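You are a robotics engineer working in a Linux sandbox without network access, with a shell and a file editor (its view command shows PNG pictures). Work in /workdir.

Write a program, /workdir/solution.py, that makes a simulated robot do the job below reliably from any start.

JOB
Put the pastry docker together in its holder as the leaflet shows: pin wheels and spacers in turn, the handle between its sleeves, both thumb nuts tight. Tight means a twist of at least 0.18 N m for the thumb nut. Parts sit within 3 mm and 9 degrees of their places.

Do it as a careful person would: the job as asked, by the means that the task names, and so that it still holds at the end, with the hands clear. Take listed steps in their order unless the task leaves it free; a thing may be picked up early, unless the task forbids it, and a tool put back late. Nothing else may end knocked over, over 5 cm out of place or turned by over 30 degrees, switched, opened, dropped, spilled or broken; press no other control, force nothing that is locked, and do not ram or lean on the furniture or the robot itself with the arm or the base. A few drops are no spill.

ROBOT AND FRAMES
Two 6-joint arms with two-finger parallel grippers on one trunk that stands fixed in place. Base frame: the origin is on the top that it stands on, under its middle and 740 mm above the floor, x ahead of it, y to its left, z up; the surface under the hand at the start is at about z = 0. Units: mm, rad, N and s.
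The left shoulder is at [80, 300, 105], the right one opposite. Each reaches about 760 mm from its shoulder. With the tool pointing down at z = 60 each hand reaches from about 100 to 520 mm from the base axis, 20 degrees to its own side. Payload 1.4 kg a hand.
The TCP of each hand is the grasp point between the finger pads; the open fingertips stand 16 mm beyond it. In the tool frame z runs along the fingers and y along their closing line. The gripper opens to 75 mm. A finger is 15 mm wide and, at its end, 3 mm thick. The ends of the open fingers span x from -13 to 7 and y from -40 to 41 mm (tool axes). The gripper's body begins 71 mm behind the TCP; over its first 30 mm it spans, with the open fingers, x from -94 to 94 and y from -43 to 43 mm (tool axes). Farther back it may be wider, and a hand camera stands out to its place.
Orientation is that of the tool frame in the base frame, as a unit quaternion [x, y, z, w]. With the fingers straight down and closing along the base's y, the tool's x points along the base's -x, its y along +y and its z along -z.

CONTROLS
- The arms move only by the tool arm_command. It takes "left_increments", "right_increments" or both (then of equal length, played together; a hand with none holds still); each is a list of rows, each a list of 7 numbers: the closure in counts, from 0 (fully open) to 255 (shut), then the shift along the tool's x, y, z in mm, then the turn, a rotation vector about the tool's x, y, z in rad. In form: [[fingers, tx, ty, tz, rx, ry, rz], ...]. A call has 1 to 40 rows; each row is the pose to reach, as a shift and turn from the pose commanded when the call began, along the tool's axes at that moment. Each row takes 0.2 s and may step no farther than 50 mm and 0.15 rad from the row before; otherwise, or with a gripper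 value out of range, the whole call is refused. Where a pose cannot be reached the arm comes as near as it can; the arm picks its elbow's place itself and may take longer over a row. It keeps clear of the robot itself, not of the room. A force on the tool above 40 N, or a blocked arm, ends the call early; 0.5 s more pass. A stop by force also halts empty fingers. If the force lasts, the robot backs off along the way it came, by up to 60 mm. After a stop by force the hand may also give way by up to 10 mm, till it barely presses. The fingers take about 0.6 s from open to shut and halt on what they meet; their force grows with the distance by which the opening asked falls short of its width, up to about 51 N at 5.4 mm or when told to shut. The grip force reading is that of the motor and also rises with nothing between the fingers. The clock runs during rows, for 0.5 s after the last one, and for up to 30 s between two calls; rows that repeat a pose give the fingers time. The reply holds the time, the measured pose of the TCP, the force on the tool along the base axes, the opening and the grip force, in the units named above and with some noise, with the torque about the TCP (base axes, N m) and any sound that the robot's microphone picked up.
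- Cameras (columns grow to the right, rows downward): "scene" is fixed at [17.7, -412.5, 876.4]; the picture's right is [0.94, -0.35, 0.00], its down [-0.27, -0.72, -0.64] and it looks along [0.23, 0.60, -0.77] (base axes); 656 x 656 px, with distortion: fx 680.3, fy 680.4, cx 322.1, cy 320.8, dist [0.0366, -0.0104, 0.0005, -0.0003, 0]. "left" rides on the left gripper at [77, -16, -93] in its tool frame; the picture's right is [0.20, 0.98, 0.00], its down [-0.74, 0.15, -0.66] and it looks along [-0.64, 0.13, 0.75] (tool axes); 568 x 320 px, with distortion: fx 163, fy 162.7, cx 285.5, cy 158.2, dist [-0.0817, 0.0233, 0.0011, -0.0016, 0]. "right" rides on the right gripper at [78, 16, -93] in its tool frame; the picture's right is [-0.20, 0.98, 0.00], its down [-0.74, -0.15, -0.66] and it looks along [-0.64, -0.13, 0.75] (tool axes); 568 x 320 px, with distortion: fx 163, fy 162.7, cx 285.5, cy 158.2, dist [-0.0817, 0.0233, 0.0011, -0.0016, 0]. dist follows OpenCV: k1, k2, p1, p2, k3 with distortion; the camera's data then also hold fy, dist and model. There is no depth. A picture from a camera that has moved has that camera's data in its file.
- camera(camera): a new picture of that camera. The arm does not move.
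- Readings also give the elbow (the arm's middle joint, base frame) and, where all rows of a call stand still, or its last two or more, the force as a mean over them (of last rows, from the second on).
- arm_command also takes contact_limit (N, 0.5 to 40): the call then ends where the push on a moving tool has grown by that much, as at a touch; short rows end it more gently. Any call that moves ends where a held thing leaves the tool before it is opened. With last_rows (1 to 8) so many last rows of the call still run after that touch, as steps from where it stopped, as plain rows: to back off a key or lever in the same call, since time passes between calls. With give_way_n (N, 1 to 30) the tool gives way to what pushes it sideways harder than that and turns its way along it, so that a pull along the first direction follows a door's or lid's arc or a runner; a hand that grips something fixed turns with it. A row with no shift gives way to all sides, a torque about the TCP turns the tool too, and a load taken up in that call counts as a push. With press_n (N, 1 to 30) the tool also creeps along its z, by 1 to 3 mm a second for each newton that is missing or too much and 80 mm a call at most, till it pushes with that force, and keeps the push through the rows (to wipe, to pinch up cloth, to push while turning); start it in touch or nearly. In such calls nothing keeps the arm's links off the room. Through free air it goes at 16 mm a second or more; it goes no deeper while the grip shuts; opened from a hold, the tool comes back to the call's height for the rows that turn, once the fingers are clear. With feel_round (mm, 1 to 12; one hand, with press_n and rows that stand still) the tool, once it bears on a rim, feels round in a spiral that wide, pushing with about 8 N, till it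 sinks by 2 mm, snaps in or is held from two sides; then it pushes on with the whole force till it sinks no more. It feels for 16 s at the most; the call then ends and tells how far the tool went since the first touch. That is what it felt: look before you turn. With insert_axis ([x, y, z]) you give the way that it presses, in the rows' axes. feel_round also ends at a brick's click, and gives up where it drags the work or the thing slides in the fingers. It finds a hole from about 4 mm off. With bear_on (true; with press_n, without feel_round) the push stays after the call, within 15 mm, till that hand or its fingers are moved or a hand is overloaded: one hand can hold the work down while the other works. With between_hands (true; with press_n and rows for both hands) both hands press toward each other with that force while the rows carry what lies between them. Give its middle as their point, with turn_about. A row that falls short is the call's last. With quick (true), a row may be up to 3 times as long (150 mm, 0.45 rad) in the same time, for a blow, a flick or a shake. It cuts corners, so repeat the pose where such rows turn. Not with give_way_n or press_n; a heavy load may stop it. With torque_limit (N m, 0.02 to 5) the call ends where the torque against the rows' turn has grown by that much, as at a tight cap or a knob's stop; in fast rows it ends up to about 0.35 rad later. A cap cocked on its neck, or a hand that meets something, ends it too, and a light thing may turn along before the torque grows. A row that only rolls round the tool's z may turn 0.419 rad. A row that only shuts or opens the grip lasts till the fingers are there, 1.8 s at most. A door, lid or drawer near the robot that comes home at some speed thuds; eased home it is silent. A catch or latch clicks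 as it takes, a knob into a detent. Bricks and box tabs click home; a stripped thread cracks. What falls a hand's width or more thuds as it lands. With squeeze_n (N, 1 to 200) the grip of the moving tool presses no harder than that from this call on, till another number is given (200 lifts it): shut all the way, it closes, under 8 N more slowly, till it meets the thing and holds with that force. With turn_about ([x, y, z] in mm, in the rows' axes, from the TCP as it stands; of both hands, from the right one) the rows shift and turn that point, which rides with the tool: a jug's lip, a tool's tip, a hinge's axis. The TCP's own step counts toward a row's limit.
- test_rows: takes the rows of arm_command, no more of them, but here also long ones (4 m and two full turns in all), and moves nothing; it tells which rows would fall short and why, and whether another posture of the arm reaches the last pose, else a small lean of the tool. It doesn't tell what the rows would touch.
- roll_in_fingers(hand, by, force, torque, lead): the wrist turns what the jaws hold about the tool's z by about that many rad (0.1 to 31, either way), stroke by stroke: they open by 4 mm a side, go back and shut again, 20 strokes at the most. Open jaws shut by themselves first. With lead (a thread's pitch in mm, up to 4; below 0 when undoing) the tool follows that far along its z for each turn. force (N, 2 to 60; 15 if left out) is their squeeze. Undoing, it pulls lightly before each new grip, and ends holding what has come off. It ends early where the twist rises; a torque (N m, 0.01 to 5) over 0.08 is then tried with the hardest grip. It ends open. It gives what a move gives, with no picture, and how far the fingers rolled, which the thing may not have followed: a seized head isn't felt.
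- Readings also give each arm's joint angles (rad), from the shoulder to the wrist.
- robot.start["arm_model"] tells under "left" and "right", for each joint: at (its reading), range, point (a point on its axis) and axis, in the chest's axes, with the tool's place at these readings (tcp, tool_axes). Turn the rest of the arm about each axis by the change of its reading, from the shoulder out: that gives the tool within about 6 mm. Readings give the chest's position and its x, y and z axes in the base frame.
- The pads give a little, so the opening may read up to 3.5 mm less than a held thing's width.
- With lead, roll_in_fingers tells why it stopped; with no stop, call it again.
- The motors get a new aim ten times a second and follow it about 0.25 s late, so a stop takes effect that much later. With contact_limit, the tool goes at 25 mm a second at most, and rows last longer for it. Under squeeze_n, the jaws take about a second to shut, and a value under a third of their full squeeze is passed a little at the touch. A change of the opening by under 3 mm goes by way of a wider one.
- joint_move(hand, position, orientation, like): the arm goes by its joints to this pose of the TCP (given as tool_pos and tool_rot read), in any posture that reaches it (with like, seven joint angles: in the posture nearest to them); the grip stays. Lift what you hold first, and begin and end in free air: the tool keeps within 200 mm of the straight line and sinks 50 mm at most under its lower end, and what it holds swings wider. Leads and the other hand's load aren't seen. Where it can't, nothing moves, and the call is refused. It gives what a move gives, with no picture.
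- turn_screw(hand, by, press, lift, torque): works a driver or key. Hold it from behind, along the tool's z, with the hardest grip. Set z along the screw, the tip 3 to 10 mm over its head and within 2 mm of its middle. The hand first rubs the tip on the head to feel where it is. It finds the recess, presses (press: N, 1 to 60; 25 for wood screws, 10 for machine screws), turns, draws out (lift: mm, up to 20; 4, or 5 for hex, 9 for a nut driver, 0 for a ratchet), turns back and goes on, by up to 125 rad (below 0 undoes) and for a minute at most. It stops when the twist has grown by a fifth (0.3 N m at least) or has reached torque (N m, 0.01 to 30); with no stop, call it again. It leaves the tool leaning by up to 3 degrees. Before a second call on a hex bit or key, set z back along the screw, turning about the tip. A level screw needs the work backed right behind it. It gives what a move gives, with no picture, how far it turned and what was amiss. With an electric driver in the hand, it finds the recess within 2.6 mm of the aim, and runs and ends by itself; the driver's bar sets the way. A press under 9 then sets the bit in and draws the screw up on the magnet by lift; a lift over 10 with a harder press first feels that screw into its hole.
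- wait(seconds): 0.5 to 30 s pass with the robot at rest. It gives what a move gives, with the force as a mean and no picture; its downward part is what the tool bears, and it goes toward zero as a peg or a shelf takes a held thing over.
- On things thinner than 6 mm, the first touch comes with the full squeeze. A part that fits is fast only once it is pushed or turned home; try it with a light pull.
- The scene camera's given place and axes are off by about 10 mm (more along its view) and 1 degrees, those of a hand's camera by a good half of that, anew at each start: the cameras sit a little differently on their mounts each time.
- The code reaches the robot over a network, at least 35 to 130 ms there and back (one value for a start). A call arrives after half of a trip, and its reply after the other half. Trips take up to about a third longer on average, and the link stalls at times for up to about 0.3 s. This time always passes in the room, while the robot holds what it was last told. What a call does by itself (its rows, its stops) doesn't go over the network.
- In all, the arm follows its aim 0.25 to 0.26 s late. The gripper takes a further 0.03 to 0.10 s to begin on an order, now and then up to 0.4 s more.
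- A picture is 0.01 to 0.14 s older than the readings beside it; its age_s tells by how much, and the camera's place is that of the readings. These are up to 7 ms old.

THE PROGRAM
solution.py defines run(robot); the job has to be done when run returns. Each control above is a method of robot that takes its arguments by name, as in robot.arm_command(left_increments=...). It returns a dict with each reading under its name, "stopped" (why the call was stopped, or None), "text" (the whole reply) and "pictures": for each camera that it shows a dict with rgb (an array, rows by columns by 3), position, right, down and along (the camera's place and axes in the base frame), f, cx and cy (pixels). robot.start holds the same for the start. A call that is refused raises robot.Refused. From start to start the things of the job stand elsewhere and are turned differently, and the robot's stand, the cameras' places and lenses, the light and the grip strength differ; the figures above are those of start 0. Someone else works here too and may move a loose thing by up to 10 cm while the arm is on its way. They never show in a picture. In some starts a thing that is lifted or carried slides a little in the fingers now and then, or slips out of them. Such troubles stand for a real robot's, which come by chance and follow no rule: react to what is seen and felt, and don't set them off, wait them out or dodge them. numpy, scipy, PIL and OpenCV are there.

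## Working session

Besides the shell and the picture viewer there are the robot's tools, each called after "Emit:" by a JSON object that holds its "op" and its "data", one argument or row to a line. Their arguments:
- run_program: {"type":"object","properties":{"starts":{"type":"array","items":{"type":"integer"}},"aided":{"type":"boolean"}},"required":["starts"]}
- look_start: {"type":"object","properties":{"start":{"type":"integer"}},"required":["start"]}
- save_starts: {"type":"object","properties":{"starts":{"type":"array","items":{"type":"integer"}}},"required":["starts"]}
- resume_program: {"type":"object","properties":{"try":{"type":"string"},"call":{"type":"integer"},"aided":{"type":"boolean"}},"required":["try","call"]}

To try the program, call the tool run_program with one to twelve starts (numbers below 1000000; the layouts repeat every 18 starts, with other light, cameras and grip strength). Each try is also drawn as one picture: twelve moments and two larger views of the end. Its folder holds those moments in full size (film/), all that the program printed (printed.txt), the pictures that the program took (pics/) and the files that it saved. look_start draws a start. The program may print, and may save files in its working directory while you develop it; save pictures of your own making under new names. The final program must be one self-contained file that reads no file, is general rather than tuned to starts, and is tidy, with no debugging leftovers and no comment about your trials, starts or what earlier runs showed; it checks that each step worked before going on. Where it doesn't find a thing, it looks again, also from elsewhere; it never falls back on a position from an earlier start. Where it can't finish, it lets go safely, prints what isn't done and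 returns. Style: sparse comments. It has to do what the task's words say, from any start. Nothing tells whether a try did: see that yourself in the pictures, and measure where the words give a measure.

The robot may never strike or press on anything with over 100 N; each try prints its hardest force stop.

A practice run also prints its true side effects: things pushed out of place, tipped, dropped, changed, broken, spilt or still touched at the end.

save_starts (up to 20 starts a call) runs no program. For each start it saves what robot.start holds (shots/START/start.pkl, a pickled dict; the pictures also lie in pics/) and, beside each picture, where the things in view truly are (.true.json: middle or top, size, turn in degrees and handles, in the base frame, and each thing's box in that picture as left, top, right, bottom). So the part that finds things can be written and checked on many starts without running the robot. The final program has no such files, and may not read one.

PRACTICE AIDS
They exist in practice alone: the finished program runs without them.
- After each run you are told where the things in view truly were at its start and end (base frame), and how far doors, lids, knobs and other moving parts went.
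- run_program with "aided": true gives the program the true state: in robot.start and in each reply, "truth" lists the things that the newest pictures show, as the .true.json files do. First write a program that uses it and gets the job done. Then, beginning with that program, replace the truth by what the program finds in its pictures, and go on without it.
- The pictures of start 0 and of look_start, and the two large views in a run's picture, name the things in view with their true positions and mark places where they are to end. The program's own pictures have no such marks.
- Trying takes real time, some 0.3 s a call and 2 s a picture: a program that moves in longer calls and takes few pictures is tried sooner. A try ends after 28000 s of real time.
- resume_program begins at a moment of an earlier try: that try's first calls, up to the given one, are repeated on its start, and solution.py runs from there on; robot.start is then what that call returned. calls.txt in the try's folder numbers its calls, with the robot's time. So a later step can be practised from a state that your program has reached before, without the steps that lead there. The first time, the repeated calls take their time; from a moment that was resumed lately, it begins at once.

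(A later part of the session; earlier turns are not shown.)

```bash
mkdir -p /workdir/dev; cd /workdir/dev; cat > probe_lib.py <<'EOF'
import numpy as np, pickle, time, os
from scipy.spatial.transform import Rotation as Ro
np.set_printoptions(precision=2,suppress=True,linewidth=200)
DOWN=np.diag([-1.,1,-1])
def rot(v): return Ro.from_rotvec(v).as_matrix()
def rv(R): return Ro.from_matrix(R).as_rotvec()
def Rz(a): return rot([0,0,np.radians(a)])
def Ry(a): return rot([0,np.radians(a),0])
def Rx(a): return rot([np.radians(a),0,0])
class Bot:
    def __init__(s,robot):
        s.r=robot; s.last=robot.start; s.log=[('start',{},robot.start)]
        s.cmd={h:s.pose(h) for h in('left','right')}; s.grip={'left':0,'right':0}
    def pose(s,h): return np.array(s.last[h+'_tool_pos']),Ro.from_quat(s.last[h+'_tool_rot']).as_matrix()
    def call(s,name,**k):
        t=time.time(); r=getattr(s.r,name)(**k)
        s.log.append((name,k,r))
        if 'left_tool_pos' in r: s.last=r
        s.dt=time.time()-t
        return r
    def go(s,h,p=None,R=None,grip=None,step=35,astep=.12,hold=1,**k):
        p0,R0=s.cmd[h]
        p=p0 if p is None else np.array(p,float); R=R0 if R is None else R
        if grip is not None: s.grip[h]=grip
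        d=R0.T@(p-p0); w=rv(R0.T@R)
        n=max(1,int(np.ceil(max(np.linalg.norm(d)/step,np.linalg.norm(w)/astep))))
        rows=[[s.grip[h],*map(float,d*min(1,(i+1)/n)),*map(float,w*min(1,(i+1)/n))] for i in range(n+hold)]
        r=s.call('arm_command',**{h+'_increments':rows},**k)
        s.cmd[h]=(p,R)
        q,Q=s.pose(h)
        print(f"t{r['time']:.1f} dt{s.dt:.1f}",h,'cmd',p,'err',q-p,np.degrees(rv(Q@R.T)),'F',np.array(r[h+'_contact_force']),'w',r[h+'_grip_width'],r['stopped'],list(r.get('pictures',{})))
        return r
    def cam(s,c):
        r=s.call('camera',camera=c); return r['pictures'][c]
    def save(s):
        pickle.dump(s.log,open('log.pkl','wb'))
EOF
cat > p1.py <<'EOF'
def run(robot):
    b=Bot(robot)
    print(os.getcwd(), os.path.exists('/workdir/dev'))
    try:
        T={t['name']:t for t in robot.start['truth']['things']} if isinstance(robot.start['truth'],dict) else {t['name']:t for t in robot.start['truth']}
        print(T)
        r=b.go('right',[400,-300,180]); print(r['text']); print(r.keys())
        r=b.call('camera',camera='right'); print(r['text'],r.keys(),b.dt)
        f=np.array(T['docker frame']['centre'])
        for d,R in [((0,0,60),DOWN),((0,0,45),DOWN),((30,0,45),DOWN),((-30,0,45),DOWN),((0,40,45),DOWN),((0,-40,45),DOWN),((0,0,60),Rz(80)@DOWN),((0,40,50),Rz(80)@DOWN),((0,0,60),Rz(-80)@DOWN),((0,-40,50),Rz(-80)@DOWN)]:
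            b.go('right',f+d,R); b.cam('right')
        b.go('right',[300,-400,180],DOWN)
        b.cam('scene')
        b.go('left',[300,200,200])
        b.go('left',[400,-50,200],Rz(-20)@Ry(-15)@DOWN); b.cam('left')
        b.go('left',[400,-50,130],Rz(-20)@Ry(-15)@DOWN); b.cam('left')
        b.go('left',[400,50,130],Rz(-10)@Ry(-15)@DOWN); b.cam('left')
        b.go('left',[380,30,50],DOWN); b.cam('left')
        b.go('left',[380,30,90],DOWN); b.cam('left')
        b.go('left',[285,-25,90],DOWN); b.cam('left')
        b.go('left',[285,-25,55],DOWN); b.cam('left')
        b.go('left',[250,-25,55],DOWN); b.cam('left')
        b.go('left',[265,110,80],DOWN); b.cam('left')
        b.go('left',[265,110,45],DOWN); b.cam('left')
        b.go('left',[285,-25,180],DOWN); b.cam('left')
        for ax in range(3):
            for d in [1,2,3,4,5,6,5,4,3,2,1,0,-1,-2,-3,0]:
                p=np.array([285.,-25,180]); p[ax]+=d
                b.go('left',p,hold=0)
    finally:
        b.save()
EOF
cat probe_lib.py p1.py > ../solution.py; python3 -c "
import json
for t in json.load(open('../shots/12/pics/000_scene.true.json'))['things']: print(t)"
```

```text
{'name': 'docker frame', 'centre': [437.0, -329.0, 24.0], 'size': [86.0, 30.0, 158.0], 'yaw': -180.0, 'tilt': 90, 'foot_top_z': [9.0, 39.0], 'box': [505, 195, 627, 262]}
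{'name': 'pin wheel', 'centre': [263.0, 105.0, 7.0], 'size': [54.0, 54.0, 14.0], 'yaw': 105.0, 'tilt': 0, 'foot_top_z': [0.0, 14.0], 'box': [214, 338, 255, 380]}
{'name': 'spacer ring', 'centre': [152.0, 52.0, 6.0], 'size': [22.0, 22.0, 12.0], 'yaw': 36.0, 'tilt': 0, 'foot_top_z': [0.0, 12.0], 'box': [265, 437, 283, 455]}
{'name': 'pin wheel', 'centre': [263.0, 195.0, 7.0], 'size': [54.0, 54.0, 14.0], 'yaw': 113.0, 'tilt': 0, 'foot_top_z': [0.0, 14.0], 'box': [143, 337, 185, 379]}
{'name': 'spacer ring', 'centre': [212.0, -23.0, 6.0], 'size': [22.0, 22.0, 12.0], 'yaw': -69.0, 'tilt': 0, 'foot_top_z': [0.0, 12.0], 'box': [325, 391, 342, 409]}
{'name': 'pin wheel', 'centre': [183.0, 323.0, 7.0], 'size': [54.0, 54.0, 14.0], 'yaw': 122.0, 'tilt': 0, 'foot_top_z': [0.0, 14.0], 'box': [40, 399, 81, 442]}
{'name': 'spacer ring', 'centre': [122.0, 122.0, 6.0], 'size': [22.0, 22.0, 12.0], 'yaw': 68.0, 'tilt': 0, 'foot_top_z': [0.0, 12.0], 'box': [208, 461, 227, 479]}
{'name': 'pin wheel', 'centre': [378.0, 257.0, 7.0], 'size': [54.0, 54.0, 14.0], 'yaw': 82.0, 'tilt': 0, 'foot_top_z': [0.0, 14.0], 'box': [100, 252, 142, 294]}
{'name': 'spacer ring', 'centre': [452.0, 134.0, 6.0], 'size': [22.0, 22.0, 12.0], 'yaw': 170.0, 'tilt': 0, 'foot_top_z': [0.0, 12.0], 'box': [208, 211, 225, 229]}
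{'name': 'pin wheel', 'centre': [361.0, 157.0, 7.0], 'size': [54.0, 54.0, 14.0], 'yaw': -180.0, 'tilt': 0, 'foot_top_z': [0.0, 14.0], 'box': [177, 267, 218, 306]}
{'name': 'long sleeve', 'centre': [379.0, -50.0, 24.0], 'size': [23.0, 23.0, 48.0], 'yaw': 80.0, 'tilt': 0, 'foot_top_z': [0.0, 48.0], 'box': [345, 257, 365, 283]}
{'name': 'long sleeve', 'centre': [460.0, -166.0, 24.0], 'size': [23.0, 23.0, 48.0], 'yaw': 17.0, 'tilt': 0, 'foot_top_z': [0.0, 48.0], 'box': [431, 197, 454, 225]}
{'name': 'docker handle', 'centre': [281.0, -251.0, 12.0], 'size': [142.0, 25.0, 25.0], 'yaw': 95.0, 'tilt': 0, 'foot_top_z': [0.0, 25.0], 'box': [454, 332, 568, 360]}
{'name': 'cheek plate', 'centre': [372.0, 32.0, 16.0], 'size': [86.0, 30.0, 5.0], 'yaw': -110.0, 'tilt': 0, 'foot_top_z': [13.0, 18.0], 'box': [259, 256, 325, 296]}
{'name': 'thumb nut', 'centre': [450.0, -94.0, 7.0], 'size': [26.0, 26.0, 14.0], 'yaw': 72.0, 'tilt': 0, 'foot_top_z': [0.0, 14.0], 'box': [377, 211, 397, 233]}
{'name': 'thumb nut', 'centre': [328.0, -75.0, 7.0], 'size': [26.0, 26.0, 14.0], 'yaw': 128.0, 'tilt': 0, 'foot_top_z': [0.0, 14.0], 'box': [363, 300, 383, 322]}
```

Emit:
{"op": "run_program", "data": {
  "starts": [12],
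  "aided": true
}}

```text
start 12: the program ran to its end; ended at 83 s after 95 calls; force stops 0; side effects: none; picture: runs/003_start12/film.png
truly, at the start (base frame, mm): docker frame middle [437.0, -329.0, 24.0], turned -180.0 degrees; pin wheel middle [263.0, 105.0, 7.0], turned 105.0 degrees; spacer ring middle [152.0, 52.0, 6.0], turned 36.0 degrees; pin wheel middle [263.0, 195.0, 7.0], turned 113.0 degrees; spacer ring middle [212.0, -23.0, 6.0], turned -69.0 degrees; pin wheel middle [183.0, 323.0, 7.0], turned 122.0 degrees; spacer ring middle [122.0, 122.0, 6.0], turned 68.0 degrees; pin wheel middle [378.0, 257.0, 7.0], turned 82.0 degrees; spacer ring middle [452.0, 134.0, 6.0], turned 170.0 degrees; pin wheel middle [361.0, 157.0, 7.0], turned -180.0 degrees; long sleeve middle [379.0, -50.0, 24.0], turned 80.0 degrees; long sleeve middle [460.0, -166.0, 24.0], turned 17.0 degrees; docker handle middle [281.0, -251.0, 12.0], turned 95.0 degrees; cheek plate middle [372.0, 32.0, 16.0], turned -110.0 degrees; thumb nut middle [450.0, -94.0, 7.0], turned 72.0 degrees; thumb nut middle [328.0, -75.0, 7.0], turned 128.0 degrees
truly, at the end (base frame, mm): docker frame middle [415.0, -292.0, 24.0], turned 145.0 degrees; pin wheel middle [263.0, 105.0, 7.0], turned 105.0 degrees; spacer ring middle [152.0, 52.0, 6.0], turned 36.0 degrees; pin wheel middle [263.0, 195.0, 7.0], turned 113.0 degrees; spacer ring middle [212.0, -23.0, 6.0], turned -69.0 degrees; pin wheel middle [183.0, 323.0, 7.0], turned 122.0 degrees; spacer ring middle [122.0, 122.0, 6.0], turned 68.0 degrees; spacer ring middle [452.0, 134.0, 6.0], turned 170.0 degrees; pin wheel middle [445.0, 183.0, 7.0], turned -179.0 degrees; long sleeve middle [379.0, -50.0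, 24.0], turned 80.0 degrees; long sleeve middle [460.0, -166.0, 24.0], turned 17.0 degrees; docker handle middle [281.0, -251.0, 12.0], turned 95.0 degrees; cheek plate middle [372.0, 32.0, 16.0], turned -110.0 degrees; thumb nut middle [450.0, -94.0, 7.0], turned 72.0 degrees; thumb nut middle [328.0, -75.0, 7.0], turned 128.0 degrees; cube tin middle [341.0, -500.0, 28.0], turned -88.0 degrees
 74.9 None []
t65.3 dt1.9 left cmd [285. -24. 180.] err [-18.2 124.9 -22.6] [0.69 5.28 8.15] F [-2.3  1.8 -2.1] w 74.9 None []
t66.2 dt0.7 left cmd [285. -25. 180.] err [-18.3 124.3 -22.8] [0.69 5.28 8.15] F [ 1.2 -0.1  0.7] w 74.9 None []
t67.0 dt0.6 left cmd [285. -26. 180.] err [-18.7 124.8 -22.8] [0.69 5.28 8.15] F [-0.3  0.4  1.2] w 74.9 None []
t67.8 dt0.8 left cmd [285. -27. 180.] err [-18.4 125.4 -22.9] [0.69 5.28 8.15] F [-1.8  2.5 -1.3] w 74.9 None []
t68.6 dt0.6 left cmd [285. -28. 180.] err [-18.  125.8 -23.1] [0.69 5.28 8.15] F [-2.1  2.  -0.8] w 74.9 None []
t69.5 dt0.7 left cmd [285. -25. 180.] err [-18.7 124.8 -23.7] [0.8  5.39 8.38] F [ 3.7 -3.   1.7] w 74.9 None []
t70.3 dt0.6 left cmd [285. -25. 181.] err [-18.8 125.  -24. ] [0.57 5.51 8.49] F [ 1.5 -3.   2.4] w 74.9 None []
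t71.1 dt1.6 left cmd [285. -25. 182.] err [-17.6 125.2 -24.6] [0.57 5.39 8.49] F [-1.9  1.1 -1.4] w 74.9 None []
t72.0 dt0.8 left cmd [285. -25. 183.] err [-17.6 125.2 -25.5] [0.57 5.39 8.49] F [-2.2  1.6 -1. ] w 74.9 None []
t72.8 dt0.7 left cmd [285. -25. 184.] err [-17.5 125.2 -26.5] [0.57 5.39 8.49] F [-2.1  0.4 -1.2] w 74.9 None []
t73.6 dt0.9 left cmd [285. -25. 185.] err [-17.9 125.5 -26.7] [0.11 4.94 8.49] F [ 2.4 -1.8  1.4] w 74.9 None []
t74.5 dt0.8 left cmd [285. -25. 186.] err [-18.  125.5 -27.7] [0.11 4.94 8.38] F [ 1.3 -1.6  1.8] w 74.9 None []
t75.3 dt1.0 left cmd [285. -25. 185.] err [-18.  125.5 -26.7] [0.11 4.94 8.49] F [ 2.3 -2.1  1.3] w 74.9 None []
t76.1 dt0.9 left cmd [285. -25. 184.] err [-18.3 125.5 -25.8] [0.23 4.94 8.38] F [ 2.4 -0.6  1.1] w 74.9 None []
t76.9 dt1.8 left cmd [285. -25. 183.] err [-19.1 126.5 -25.7] [0.34 5.05 8.49] F [ 1.3 -2.3 -2.4] w 74.9 None []
t77.8 dt0.8 left cmd [285. -25. 182.] err [-19.4 126.2 -25.6] [0.34 5.16 8.38] F [ 1.1 -2.2  1.2] w 74.9 None []
t78.6 dt0.8 left cmd [285. -25. 181.] err [-19.  125.2 -24.4] [0.23 5.05 8.38] F [-2.8  1.7 -1.3] w 74.9 None []
t79.4 dt1.0 left cmd [285. -25. 180.] err [-18.9 125.5 -24. ] [0.34 5.05 8.38] F [ 0.8 -0.5  1.3] w 74.9 None []
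t80.2 dt0.9 left cmd [285. -25. 179.] err [-19.7 125.  -25.3] [0.34 5.16 8.38] F [ 1.5 -0.3  1.9] w 74.9 None []
t81.1 dt0.9 left cmd [285. -25. 178.] err [-20.1 125.4 -25.4] [0.46 5.16 8.38] F [ 2.  -1.1  0.1] w 74.9 None []
t81.9 dt0.9 left cmd [285. -25. 177.] err [-20.6 125.7 -25.6] [0.46 5.16 8.38] F [ 1.9 -1.8  1. ] w 74.9 None []
t82.7 dt1.7 left cmd [285. -25. 180.] err [-18.8 125.1 -25.3] [0.11 4.94 8.49] F [-3.2  2.  -1. ] w 74.9 None []
```

```bash
cd /workdir/runs/003_start12; ls . pics | head -120; head -c 9000 printed.txt; head -20 calls.txt
```

```text
.:
calls.txt
film
film.png
log.pkl
pics
printed.txt
solution.py

pics:
000_left.json
000_left.png
000_right.json
000_right.png
000_scene.json
000_scene.png
002_right.json
002_right.png
004_right.json
004_right.png
006_right.json
006_right.png
009_right.json
009_right.png
011_right.json
011_right.png
013_right.json
013_right.png
015_right.json
015_right.png
018_right.json
018_right.png
020_right.json
020_right.png
023_right.json
023_right.png
025_right.json
025_right.png
027_scene.json
027_scene.png
030_left.json
030_left.png
032_left.json
032_left.png
035_left.json
035_left.png
037_left.json
037_left.png
039_left.json
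039_left.png
041_left.json
041_left.png
044_left.json
044_left.png
046_left.json
046_left.png
048_left.json
048_left.png
050_left.json
050_left.png
053_left.json
053_left.png
/workdir/runs/003_start12 True
{'docker frame': {'name': 'docker frame', 'centre': [437.0, -329.0, 24.0], 'size': [86.0, 30.0, 158.0], 'yaw': -180.0, 'tilt': 90, 'foot_top_z': [9.0, 39.0]}, 'pin wheel': {'name': 'pin wheel', 'centre': [361.0, 157.0, 7.0], 'size': [54.0, 54.0, 14.0], 'yaw': -180.0, 'tilt': 0, 'foot_top_z': [0.0, 14.0]}, 'spacer ring': {'name': 'spacer ring', 'centre': [452.0, 134.0, 6.0], 'size': [22.0, 22.0, 12.0], 'yaw': 170.0, 'tilt': 0, 'foot_top_z': [0.0, 12.0]}, 'long sleeve': {'name': 'long sleeve', 'centre': [460.0, -166.0, 24.0], 'size': [23.0, 23.0, 48.0], 'yaw': 17.0, 'tilt': 0, 'foot_top_z': [0.0, 48.0]}, 'docker handle': {'name': 'docker handle', 'centre': [281.0, -251.0, 12.0], 'size': [142.0, 25.0, 25.0], 'yaw': 95.0, 'tilt': 0, 'foot_top_z': [0.0, 25.0]}, 'cheek plate': {'name': 'cheek plate', 'centre': [372.0, 32.0, 16.0], 'size': [86.0, 30.0, 5.0], 'yaw': -110.0, 'tilt': 0, 'foot_top_z': [13.0, 18.0]}, 'thumb nut': {'name': 'thumb nut', 'centre': [328.0, -75.0, 7.0], 'size': [26.0, 26.0, 14.0], 'yaw': 128.0, 'tilt': 0, 'foot_top_z': [0.0, 14.0]}}
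t1.1 dt0.8 right cmd [ 400. -300.  180.] err [ -1.    2.1 -25.4] [-0.   -0.34 -0.11] F [5.5 0.6 2.6] w 75.0 None []
time: 1.1
left_tool_pos: [399.2, 297.7, 120.4]
left_tool_rot: [-0.001, 1.0, -0.001, 0.004]
left_contact_force: [1.0, 0.0, -0.1]
left_wrist_torque: [0.02, 0.01, 0.03]
left_grip_width: 74.9
left_finger_force: 0.0
left_joint angles: [0.005, 0.429, 0.0, 1.319, 1.388, 1.569, 0.007]
left_elbow: [189.3, 300.5, 345.3]
right_tool_pos: [399.0, -297.9, 154.6]
right_tool_rot: [0.004, 1.0, 0.001, 0.003]
right_contact_force: [5.5, 0.6, 2.6]
right_wrist_torque: [0.01, 0.02, 0.07]
right_grip_width: 75.0
right_finger_force: 0.1
right_joint angles: [0.003, 0.45, 0.0, 1.152, 1.534, 1.569, 0.01]
right_elbow: [194.4, -299.9, 342.9]
right hand out of reach, approached as far as the arm can: row 2 (row 2: joint 4 at its end (1 is at the shoulder); short by 28.0 mm and 0.0 rad)
right joints allow a turn about the tool's z of: [2.094, -2.094]
chest position: [0.1, 0.2, 105.3]
chest axes: [[1.0, 0.0, 0.0], [0.0, 1.0, 0.0], [0.0, 0.0, 1.0]]
dict_keys(['stopped', 'text', 'time', 'left_tool_pos', 'left_tool_rot', 'left_contact_force', 'left_wrist_torque', 'left_grip_width', 'left_finger_force', 'left_joint angles', 'left_elbow', 'right_tool_pos', 'right_tool_rot', 'right_contact_force', 'right_wrist_torque', 'right_grip_width', 'right_finger_force', 'right_joint angles', 'right_elbow', 'right hand out of reach, approached as far as the arm can', "right joints allow a turn about the tool's z of", 'chest position', 'chest axes', 'truth', 'pictures'])
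taken dict_keys(['stopped', 'text', 'taken', 'truth', 'pictures']) 1.3539068698883057
t2.8 dt1.0 right cmd [ 437. -329.   84.] err [ -0.2   0.2 -26.4] [ 0.   -0.46 -0.11] F [5.  0.5 0.9] w 75.0 None []
t4.0 dt0.8 right cmd [ 437. -329.   69.] err [ -0.6   0.5 -28.4] [ 0.   -0.46 -0.11] F [-1.2 -0.7  1.1] w 75.0 None []
t5.1 dt0.9 right cmd [ 467. -329.   69.] err [ -3.8  -1.5 -28.1] [ 0.11  0.23 -0.11] F [-6.2 -0.1 -0.2] w 75.0 None []
t6.5 dt1.0 right cmd [ 407. -329.   69.] err [  5.8  -0.2 -31.9] [ 0.   -1.15 -0.11] F [4.8 0.2 0.9] w 75.0 None []
t7.8 dt1.3 right cmd [ 437. -289.   69.] err [  1.3  -1.7 -27.6] [-0.11 -0.46  0.23] F [-4.1 -0.4  0.1] w 75.0 None []
t9.4 dt1.2 right cmd [ 437. -369.   69.] err [  2.3  -0.7 -27.5] [-0.11 -0.34 -0.23] F [-4.3  1.   0.3] w 75.0 None []
t12.8 dt2.2 right cmd [ 437. -329.   84.] err [  0.4   0.1 -27.1] [ 0.05 -0.41  0.02] F [ 4.3 -0.4  0.7] w 75.0 None []
t14.1 dt0.9 right cmd [ 437. -289.   74.] err [ -0.2  -0.2 -28.1] [ 0.19 -0.59  0.18] F [-0.8 -0.6  0.4] w 75.0 None []
t19.9 dt3.6 right cmd [ 437. -329.   84.] err [  0.9   1.9 -27.7] [ 0.18 -0.15  0.14] F [ 3.8 -0.8 -0.4] w 75.0 None []
t21.2 dt1.0 right cmd [ 437. -369.   74.] err [ -0.9   1.2 -25.4] [ 0.44 -0.37 -0.43] F [-2.7  0.9 -0.5] w 75.0 None []
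t24.6 dt2.0 right cmd [ 300. -400.  180.] err [  0.8   1.4 -29.2] [-0.23 -0.69 -0.46] F [1.6 0.  0.7] w 75.0 None []
t26.1 dt1.0 left cmd [300. 200. 200.] err [ 30.8  30.5 -24.1] [-0.23  0.11 -0.12] F [ 3.4 -0.5  2.3] w 74.9 None []
t27.8 dt1.1 left cmd [400. -50. 200.] err [-11.6 133.1 -26.2] [0.27 5.2  8.09] F [ 2.  -1.   0.6] w 74.9 None []
t29.1 dt0.8 left cmd [400. -50. 130.] err [-19.6 133.9 -26.7] [0.63 5.84 7.99] F [ 3.7 -1.6  1.2] w 74.9 None []
t30.7 dt1.1 left cmd [400.  50. 130.] err [-33.2 133.7 -23.5] [0.71 5.68 8.4 ] F [ 2.5 -1.5  0.2] w 74.9 None []
t32.3 dt1.3 left cmd [380.  30.  50.] err [-39.8 131.6 -21.4] [0.92 5.62 8.26] F [-3.3  2.2 -0.9] w 74.9 None []
t33.6 dt0.9 left cmd [380.  30.  90.] err [-35.3 131.2 -22.6] [0.92 5.74 8.38] F [ 0.4 -0.5 -1.5] w 74.9 None []
t35.4 dt1.0 left cmd [285. -25.  90.] err [-24.2 119.  -15.6] [1.03 5.74 8.26] F [ 2.1 -2.   0.9] w 74.9 None []
t36.5 dt0.8 left cmd [285. -25.  55.] err [-29.  119.6 -15.6] [0.8  5.51 8.26] F [1.  0.8 1.1] w 74.9 None []
t37.7 dt0.7 left cmd [250. -25.  55.] err [-28.2 116.  -11.5] [1.15 5.74 8.26] F [ 1.9 -2.   0.2] w 74.9 None []
t39.5 dt1.1 left cmd [265. 110.  80.] err [-47.8 115.8  -9.4] [0.69 5.62 8.49] F [ 3.3 -1.3  1.7] w 74.9 None []
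t40.6 dt0.8 left cmd [265. 110.  45.] err [-48.8 115.6  -6.2] [0.69 5.62 8.38] F [-0.1  1.2  1.2] w 74.9 None []
t42.6 dt1.2 left cmd [285. -25. 180.] err [-18.6 124.5 -23.7] [0.69 5.28 8.15] F [-3.2  3.  -2.5] w 74.9 None []
t43.5 dt0.7 left cmd [286. -25. 180.] err [-18.6 124.9 -23.9] [0.69 5.28 8.26] F [-4.   2.1 -2. ] w 74.9 None []
t44.4 dt0.6 left cmd [287. -25. 180.] err [-18.2 124.5 -24.1] [0.69 5.28 8.38] F [-3.8  2.1 -0.9] w 74.9 None []
t45.2 dt0.9 left cmd [288. -25. 180.] err [-18.2 125.3 -24.3] [0.69 5.28 8.38] F [-2.8  1.2 -0.6] w 74.9 None []
t46.0 dt0.8 left cmd [289. -25. 180.] err [-18.8 124.8 -23.8] [0.69 5.28 8.38] F [-5.5  3.9 -3.1] w 74.9 None []
t46.9 dt1.0 left cmd [290. -25. 180.] err [-19.  124.6 -24.6] [0.8  5.39 8.38] F [-2.6  1.8 -1.8] w 74.9 None []
t47.7 dt1.1 left cmd [291. -25. 180.] err [-20.  124.6 -24.6] [0.69 5.39 8.38] F [-2.8  1.5 -1.4] w 74.9 None []
t48.5 dt1.9 left cmd [290. -25. 180.] err [-18.8 124.5 -23.5] [0.69 5.28 8.38] F [-2.2  1.5 -1.1] w 74.9 None []
t49.4 dt1.0 left cmd [289. -25. 180.] err [-18.5 125.3 -23.8] [0.8  5.39 8.38] F [ 1.7 -1.8  1.3] w 74.9 None []
t50.2 dt0.8 left cmd [288. -25. 180.] err [-18.9 125.8 -24. ] [0.8  5.51 8.38] F [ 5.3 -4.   2.5] w 74.9 None []
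t51.0 dt0.7 left cmd [287. -25. 180.] err [-18.9 125.2 -23.6] [0.8  5.51 8.26] F [ 0.9 -1.   0.2] w 74.9 None []
t52.1 dt0.8 left cmd [286. -25. 180.] err [-18.5 125.1 -23.4] [0.8  5.51 8.15] F [-3.3  3.1 -3.7] w 74.9 None []
t52.9 dt0.6 left cmd [285. -25. 180.] err [-19.  124.9 -23.6] [0.92 5.51 8.15] F [ 0.4  0.7 -2.6] w 74.9 None []
t53.7 dt1.7 left cmd [284. -25. 180.] err [-18.3 125.2 -23.1] [0.8  5.39 8.15] F [ 2.8 -1.2  1.6] w 74.9 None []
t54.5 dt1.1 left cmd [283. -25. 180.] err [-18.5 124.8 -23.1] [0.8  5.39 8.26] F [ 4.4 -2.3  1.8] w 74.9 None []
t55.4 dt1.3 left cmd [282. -25. 180.] err [-18.1 124.3 -23. ] [0.92 5.39 8.26] F [ 0.6  0.4 -0.8] w 74.9 None []
t56.2 dt1.4 left cmd [285. -25. 180.] err [-19.3 124.6 -23. ] [0.8  5.39 8.38] F [-2.9  0.1 -2.4] w 74.9 None []
t57.0 dt1.4 left cmd [285. -24. 180.] err [-18.6 124.3 -22.9] [0.69 5.28 8.26] F [ 1.9 -1.2  0.8] w 74.9 None []
t57.9 dt0.7 left cmd [285. -23. 180.] err [-18.5 124.2 -23.2] [0.8  5.39 8.38] F [ 1.4 -2.3  0.9] w 74.9 None []
t58.7 dt0.7 left cmd [285. -22. 180.] err [-18.3 124.1 -23.6] [0.92 5.51 8.26] F [ 2.  -2.3  1.8] w 74.9 None []
t59.5 dt1.4 left cmd [285. -21. 180.] err [-18.3 123.7 -22.9] [0.8  5.39 8.38] F [ 2.6 -2.6  1.1] w 74.9 None []
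t60.3 dt0.7 left cmd [285. -20. 180.] err [-18.3 122.7 -22.9] [0.8  5.39 8.38] F [ 2.  -1.6  1.6] w 74.9 None []
t61.2 dt0.9 left cmd [285. -19. 180.] err [-19.4 123.7 -23.1] [0.8  5.51 8.38] F [ 1.8 -1.3  1.4] w 74.9 None []
t62.0 dt1.3 left cmd [285. -20. 180.] err [-19.  124.  -22.7] [0.8  5.39 8.38] F [-1.9  1.1 -0.8] w 74.9 None []
t62.8 dt1.2 left cmd [285. -21. 180.] err [-19.1 124.4 -22.7] [0.69 5.39 8.26] F [-1.6  1.9 -1.9] w 74.9 None []
t63.7 dt1.8 left cmd [285. -22. 180.] err [-18.7 123.8 -22.6] [0.69 5.28 8.15] F [ 0.   0.5 -0.8] w 74.9 None []
t64.5 dt1.6 left cmd [285. -23. 180.] err [-18.6 124.4 -22.8] [0.69 5.39 8.15] F [-1.5  2.  -1.4] w 74.9 None []
t65.3 dt1.9 left cmd [285. -24. 180.] err [-18.2 124.9 -22.6] [0.69 5.28 8.15] F [-2.3  1.8 -2.1] w 74.9 None []
t66.2 dt0.7 left cmd [285. -25. 180.] err [-18.3 124.3 -22.8] [0.69 5.28 8.15] F [ 1.2 -0.1  0.7] w 74.9 None []
t67.0 dt0.6 left cmd [285. -26. 180.] err [-18.7 124.8 -22.8] [0.69 5.28 8.15] F [-0.3  0.4  1.2] w 74.9 None []
t67.8 dt0.8 left cmd [285. -27. 180.] err [-18.4 125.4 -22.9] [0.69 5.28 8.15] F [-1.8  2.5 -1.3] w 74.9 None []
t68.6 dt0.6 left cmd [285. -28. 180.] err [-18.  125.8 -23.1] [0.69 5.28 8.15] F [-2.1  2.  -0.8] w 74.9 None []
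t69.5 dt0.7 left cmd [285. -25. 180.] err [-18.7 124.8 -23.7] [0.8  5.39 8.38] F [ 3.7 -3.   1 1.1 s arm_command
2 1.2 s camera
3 2.8 s arm_command
4 2.9 s camera
5 4.0 s arm_command
6 4.1 s camera
7 5.1 s arm_command
8 5.2 s camera
9 6.5 s arm_command
10 6.6 s camera
11 7.8 s arm_command
12 8.0 s camera
13 9.4 s arm_command
14 9.5 s camera
15 12.8 s arm_command
16 12.9 s camera
17 14.1 s arm_command
18 14.2 s camera
19 19.9 s arm_command
20 20.0 s camera
```

View /workdir/runs/003_start12/film.png

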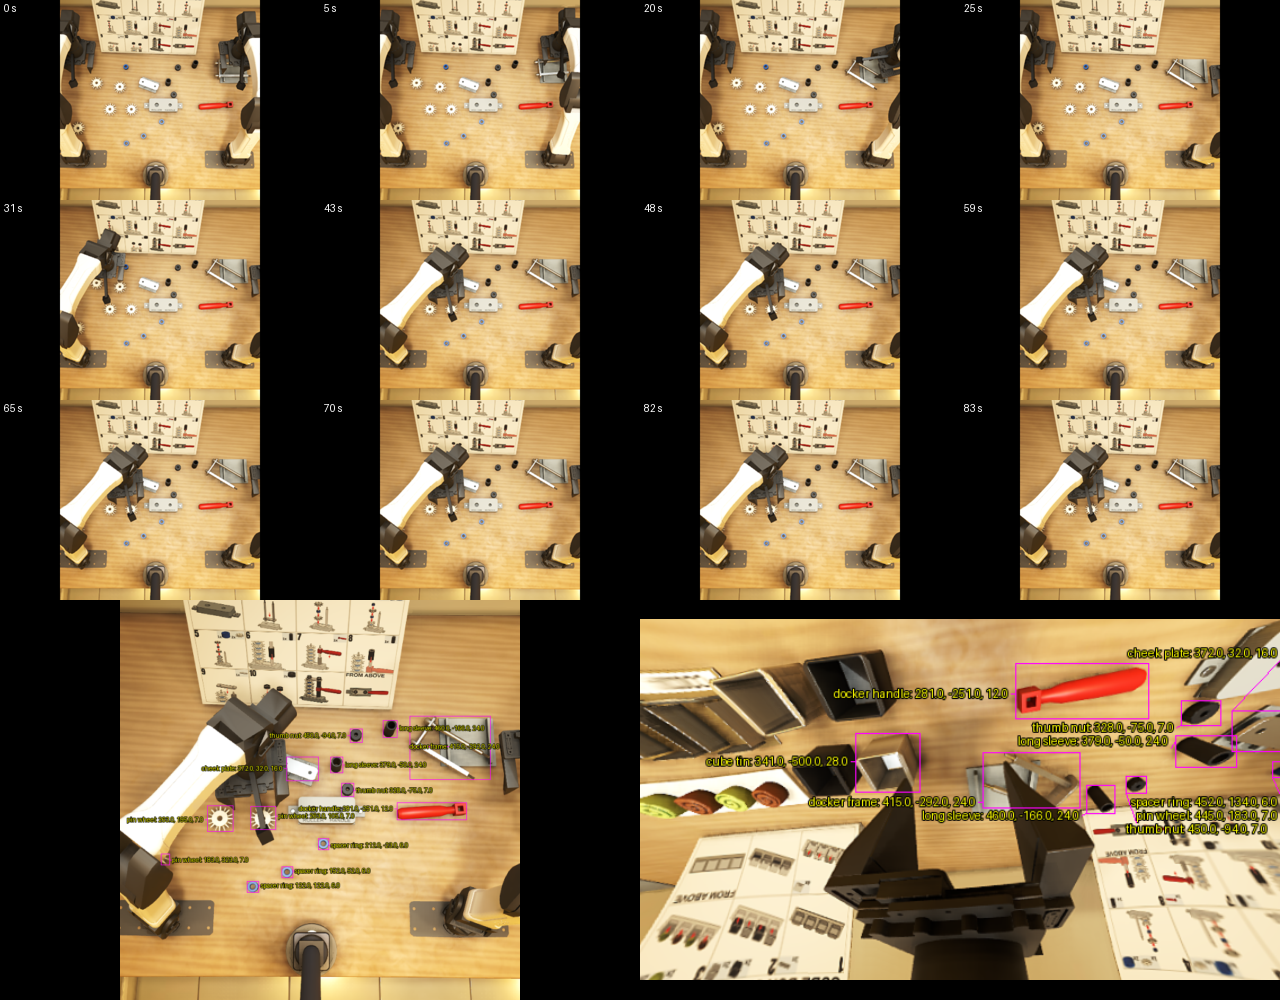

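```bash
cd /workdir/dev; cat > kin0.py <<'EOF'
import numpy as np
from scipy.spatial.transform import Rotation as Ro
def rot(v):
    v=np.asarray(v,float); a=np.sqrt(v@v)
    if a<1e-12: return np.eye(3)
    x,y,z=v/a; K=np.array([[0,-z,y],[z,0,-x],[-y,x,0]])
    return np.eye(3)+np.sin(a)*K+(1-np.cos(a))*K@K
def rv(R): return Ro.from_matrix(R).as_rotvec()
class Kin:
    def __init__(s,m,chest):
        k=[0,1,3,4,5,6]
        s.q0=np.array(m['at'])[k]; s.lo,s.hi=np.array(m['range'])[k].T
        s.pt=np.array(m['point'])[k]+chest; a=np.array(m['axis'])[k]; s.ax=a/np.linalg.norm(a,axis=1)[:,None]
        s.tcp=np.array(m['tcp'])+chest; s.R=Ro.from_matrix(np.array(m['tool_axes']).T).as_matrix()
    def fk(s,q,jac=False):
        R=np.eye(3);t=np.zeros(3);P=[];A=[]
        for i in range(6):
            P.append(R@s.pt[i]+t);A.append(R@s.ax[i])
            Ri=rot(s.ax[i]*(q[i]-s.q0[i])); t=t+R@(s.pt[i]-Ri@s.pt[i]); R=R@Ri
        p=R@s.tcp+t
        if jac:
            P=np.array(P);A=np.array(A)
            return p,R@s.R,np.vstack([np.cross(A,p-P).T,A.T])
        return p,R@s.R
    def ik(s,p,R,q=None):
        q=s.q0.copy() if q is None else q.copy()
        for i in range(60):
            a,A,J=s.fk(q,True); e=np.r_[p-a,rv(R@A.T)*200]; J[3:]*=200
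            if np.abs(e).max()<.02: return q
            d=np.linalg.solve(J.T@J+25*np.eye(6),J.T@e); q=q+d*min(1,.4/np.abs(d).max())
        return None
    def margin(s,q): return -9 if q is None else np.minimum(q-s.lo,s.hi-q).min()
EOF
python3 -c "
from kin0 import *
import pickle
np.set_printoptions(precision=2,suppress=True,linewidth=200)
L=pickle.load(open('../runs/003_start12/log.pkl','rb'));s=L[0][2]
K=Kin(s['arm_model']['left'],np.array(s['chest position']))
KR=Kin(s['arm_model']['right'],np.array(s['chest position']))
for n,k,r in L[::4]:
    if 'left_tool_pos' in r:
        for h,k in(('left',K),('right',KR)):
            p,R=k.fk(np.array(r[h+'_joint angles'])[[0,1,3,4,5,6]]); print(h,p-r[h+'_tool_pos'],np.degrees(rv(R@Ro.from_quat(r[h+'_tool_rot']).as_matrix().T)),end=' ')
        print()
D=np.diag([-1.,1,-1])
for tilt in [0,3,5,10,15,20,30,45]:
    out=[]
    for r in range(100,620,40):
        zs=[z for z in range(0,330,5) if K.margin(K.ik(np.array([60+r,300,z]),rot([0,-np.radians(tilt),0])@D))>0]
        out.append(f'{r}:{min(zs)}-{max(zs)}' if zs else f'{r}:-')
    print(tilt,*out)
"; cd ..; python3 -c "
import cv2,numpy as np,glob
f=sorted(glob.glob('runs/003_start12/pics/*_right.png'))[1:7]
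ims=[cv2.resize(cv2.imread(x),None,fx=1.7,fy=1.7,interpolation=cv2.INTER_CUBIC) for x in f]
cv2.imwrite('v/a.png',np.vstack([np.hstack(ims[i:i+2]) for i in range(0,6,2)]))
f=sorted(glob.glob('runs/003_start12/pics/*_left.png'))[1:]
f=[f[i] for i in [0,1,3,4,6,8]]
ims=[cv2.resize(cv2.imread(x),None,fx=1.7,fy=1.7,interpolation=cv2.INTER_CUBIC) for x in f]
cv2.imwrite('v/b.png',np.vstack([np.hstack(ims[i:i+2]) for i in range(0,6,2)]))
"
```

```text
left [-0.25  0.16  0.42] [ 0.02  0.14 -0.  ] right [ 0.14 -0.11  0.38] [-0.01 -0.03 -0.05] 
left [ 0.27 -0.14  0.22] [-0.04 -0.03 -0.04] right [0.04 0.12 0.28] [-0.09  0.   -0.05] 
left [0.22 0.22 0.56] [-0.01 -0.06 -0.  ] right [0.15 0.43 0.16] [ 0.02 -0.03 -0.05] 
left [-0.49  0.32  0.48] [-0.03  0.01 -0.06] right [0.15 0.53 0.16] [ 0.13 -0.03 -0.05] 
left [-0.08  0.27  0.03] [-0.01  0.03  0.01] right [0.05 0.43 0.06] [ 0.13 -0.03 -0.05] 
left [-0.07  0.01  0.37] [-0.02  0.   -0.  ] right [0.05 0.43 0.06] [ 0.13 -0.03 -0.05] 
left [-0.18  0.04  0.17] [0.04 0.07 0.04] right [ 0.05  0.44 -0.04] [ 0.13 -0.03  0.07] 
left [ 0.29  0.06 -0.01] [-0.07  0.    0.04] right [ 0.05  0.44 -0.04] [ 0.13 -0.03  0.07] 
left [-0.42  0.04  0.07] [ 0.08  0.07 -0.07] right [ 0.05  0.44 -0.14] [ 0.13 -0.03  0.07] 
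left [0.05 0.11 0.18] [-0.03 -0.    0.04] right [ 0.05  0.44 -0.14] [0.13 0.08 0.07] 
left [-0.32 -0.23  0.38] [ 0.    0.03 -0.08] right [ 0.15  0.44 -0.14] [0.13 0.08 0.07] 
left [-0.2   0.41  0.28] [0.   0.09 0.04] right [ 0.15  0.44 -0.14] [0.13 0.08 0.07] 
left [0.31 0.26 0.28] [-0.03  0.03 -0.02] right [-0.04  0.27  0.23] [ 0.09 -0.03  0.07] 
left [ 0.18 -0.21  0.22] [-0.01 -0.02  0.04] right [-0.04  0.27  0.23] [ 0.09 -0.03  0.07] 
left [0.4  0.49 0.6 ] [-0.01 -0.09 -0.07] right [-0.04  0.27  0.23] [ 0.09 -0.03  0.07] 
left [0.34 0.16 0.74] [-0.05 -0.09 -0.09] right [-0.04  0.27  0.23] [ 0.09 -0.03  0.07] 
left [0.41 0.1  0.57] [-0.08 -0.07  0.03] right [-0.04  0.27  0.23] [ 0.09 -0.03  0.07] 
left [ 0.15 -0.16  0.18] [-0.03 -0.05 -0.08] right [-0.04  0.27  0.23] [ 0.09 -0.03  0.07] 
0 100:0-150 140:0-165 180:0-175 220:0-180 260:0-175 300:0-165 340:0-150 380:0-125 420:0-90 460:0-30 500:- 540:- 580:-
3 100:0-155 140:0-170 180:0-185 220:0-190 260:0-185 300:0-180 340:0-165 380:0-145 420:0-110 460:0-60 500:- 540:- 580:-
5 100:0-155 140:0-175 180:0-190 220:0-195 260:0-195 300:0-190 340:0-175 380:0-155 420:0-125 460:0-75 500:- 540:- 580:-
10 100:0-165 140:0-190 180:0-205 220:0-215 260:0-215 300:0-210 340:0-200 380:0-185 420:0-155 460:0-115 500:0-45 540:- 580:-
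15 100:0-180 140:0-205 180:0-225 220:0-235 260:0-235 300:0-235 340:0-225 380:0-210 420:0-185 460:0-150 500:0-95 540:- 580:-
20 100:0-190 140:0-220 180:0-240 220:0-255 260:0-260 300:0-260 340:0-250 380:0-235 420:0-215 460:0-185 500:0-135 540:0-55 580:-
30 100:0-225 140:0-260 180:0-280 220:0-295 260:0-305 300:0-305 340:0-300 380:0-290 420:0-270 460:0-245 500:0-200 540:0-145 580:0-70
45 100:65-290 140:0-325 180:0-325 220:0-325 260:0-325 300:0-325 340:0-325 380:0-325 420:0-325 460:0-320 500:0-290 540:0-250 580:0-200
```

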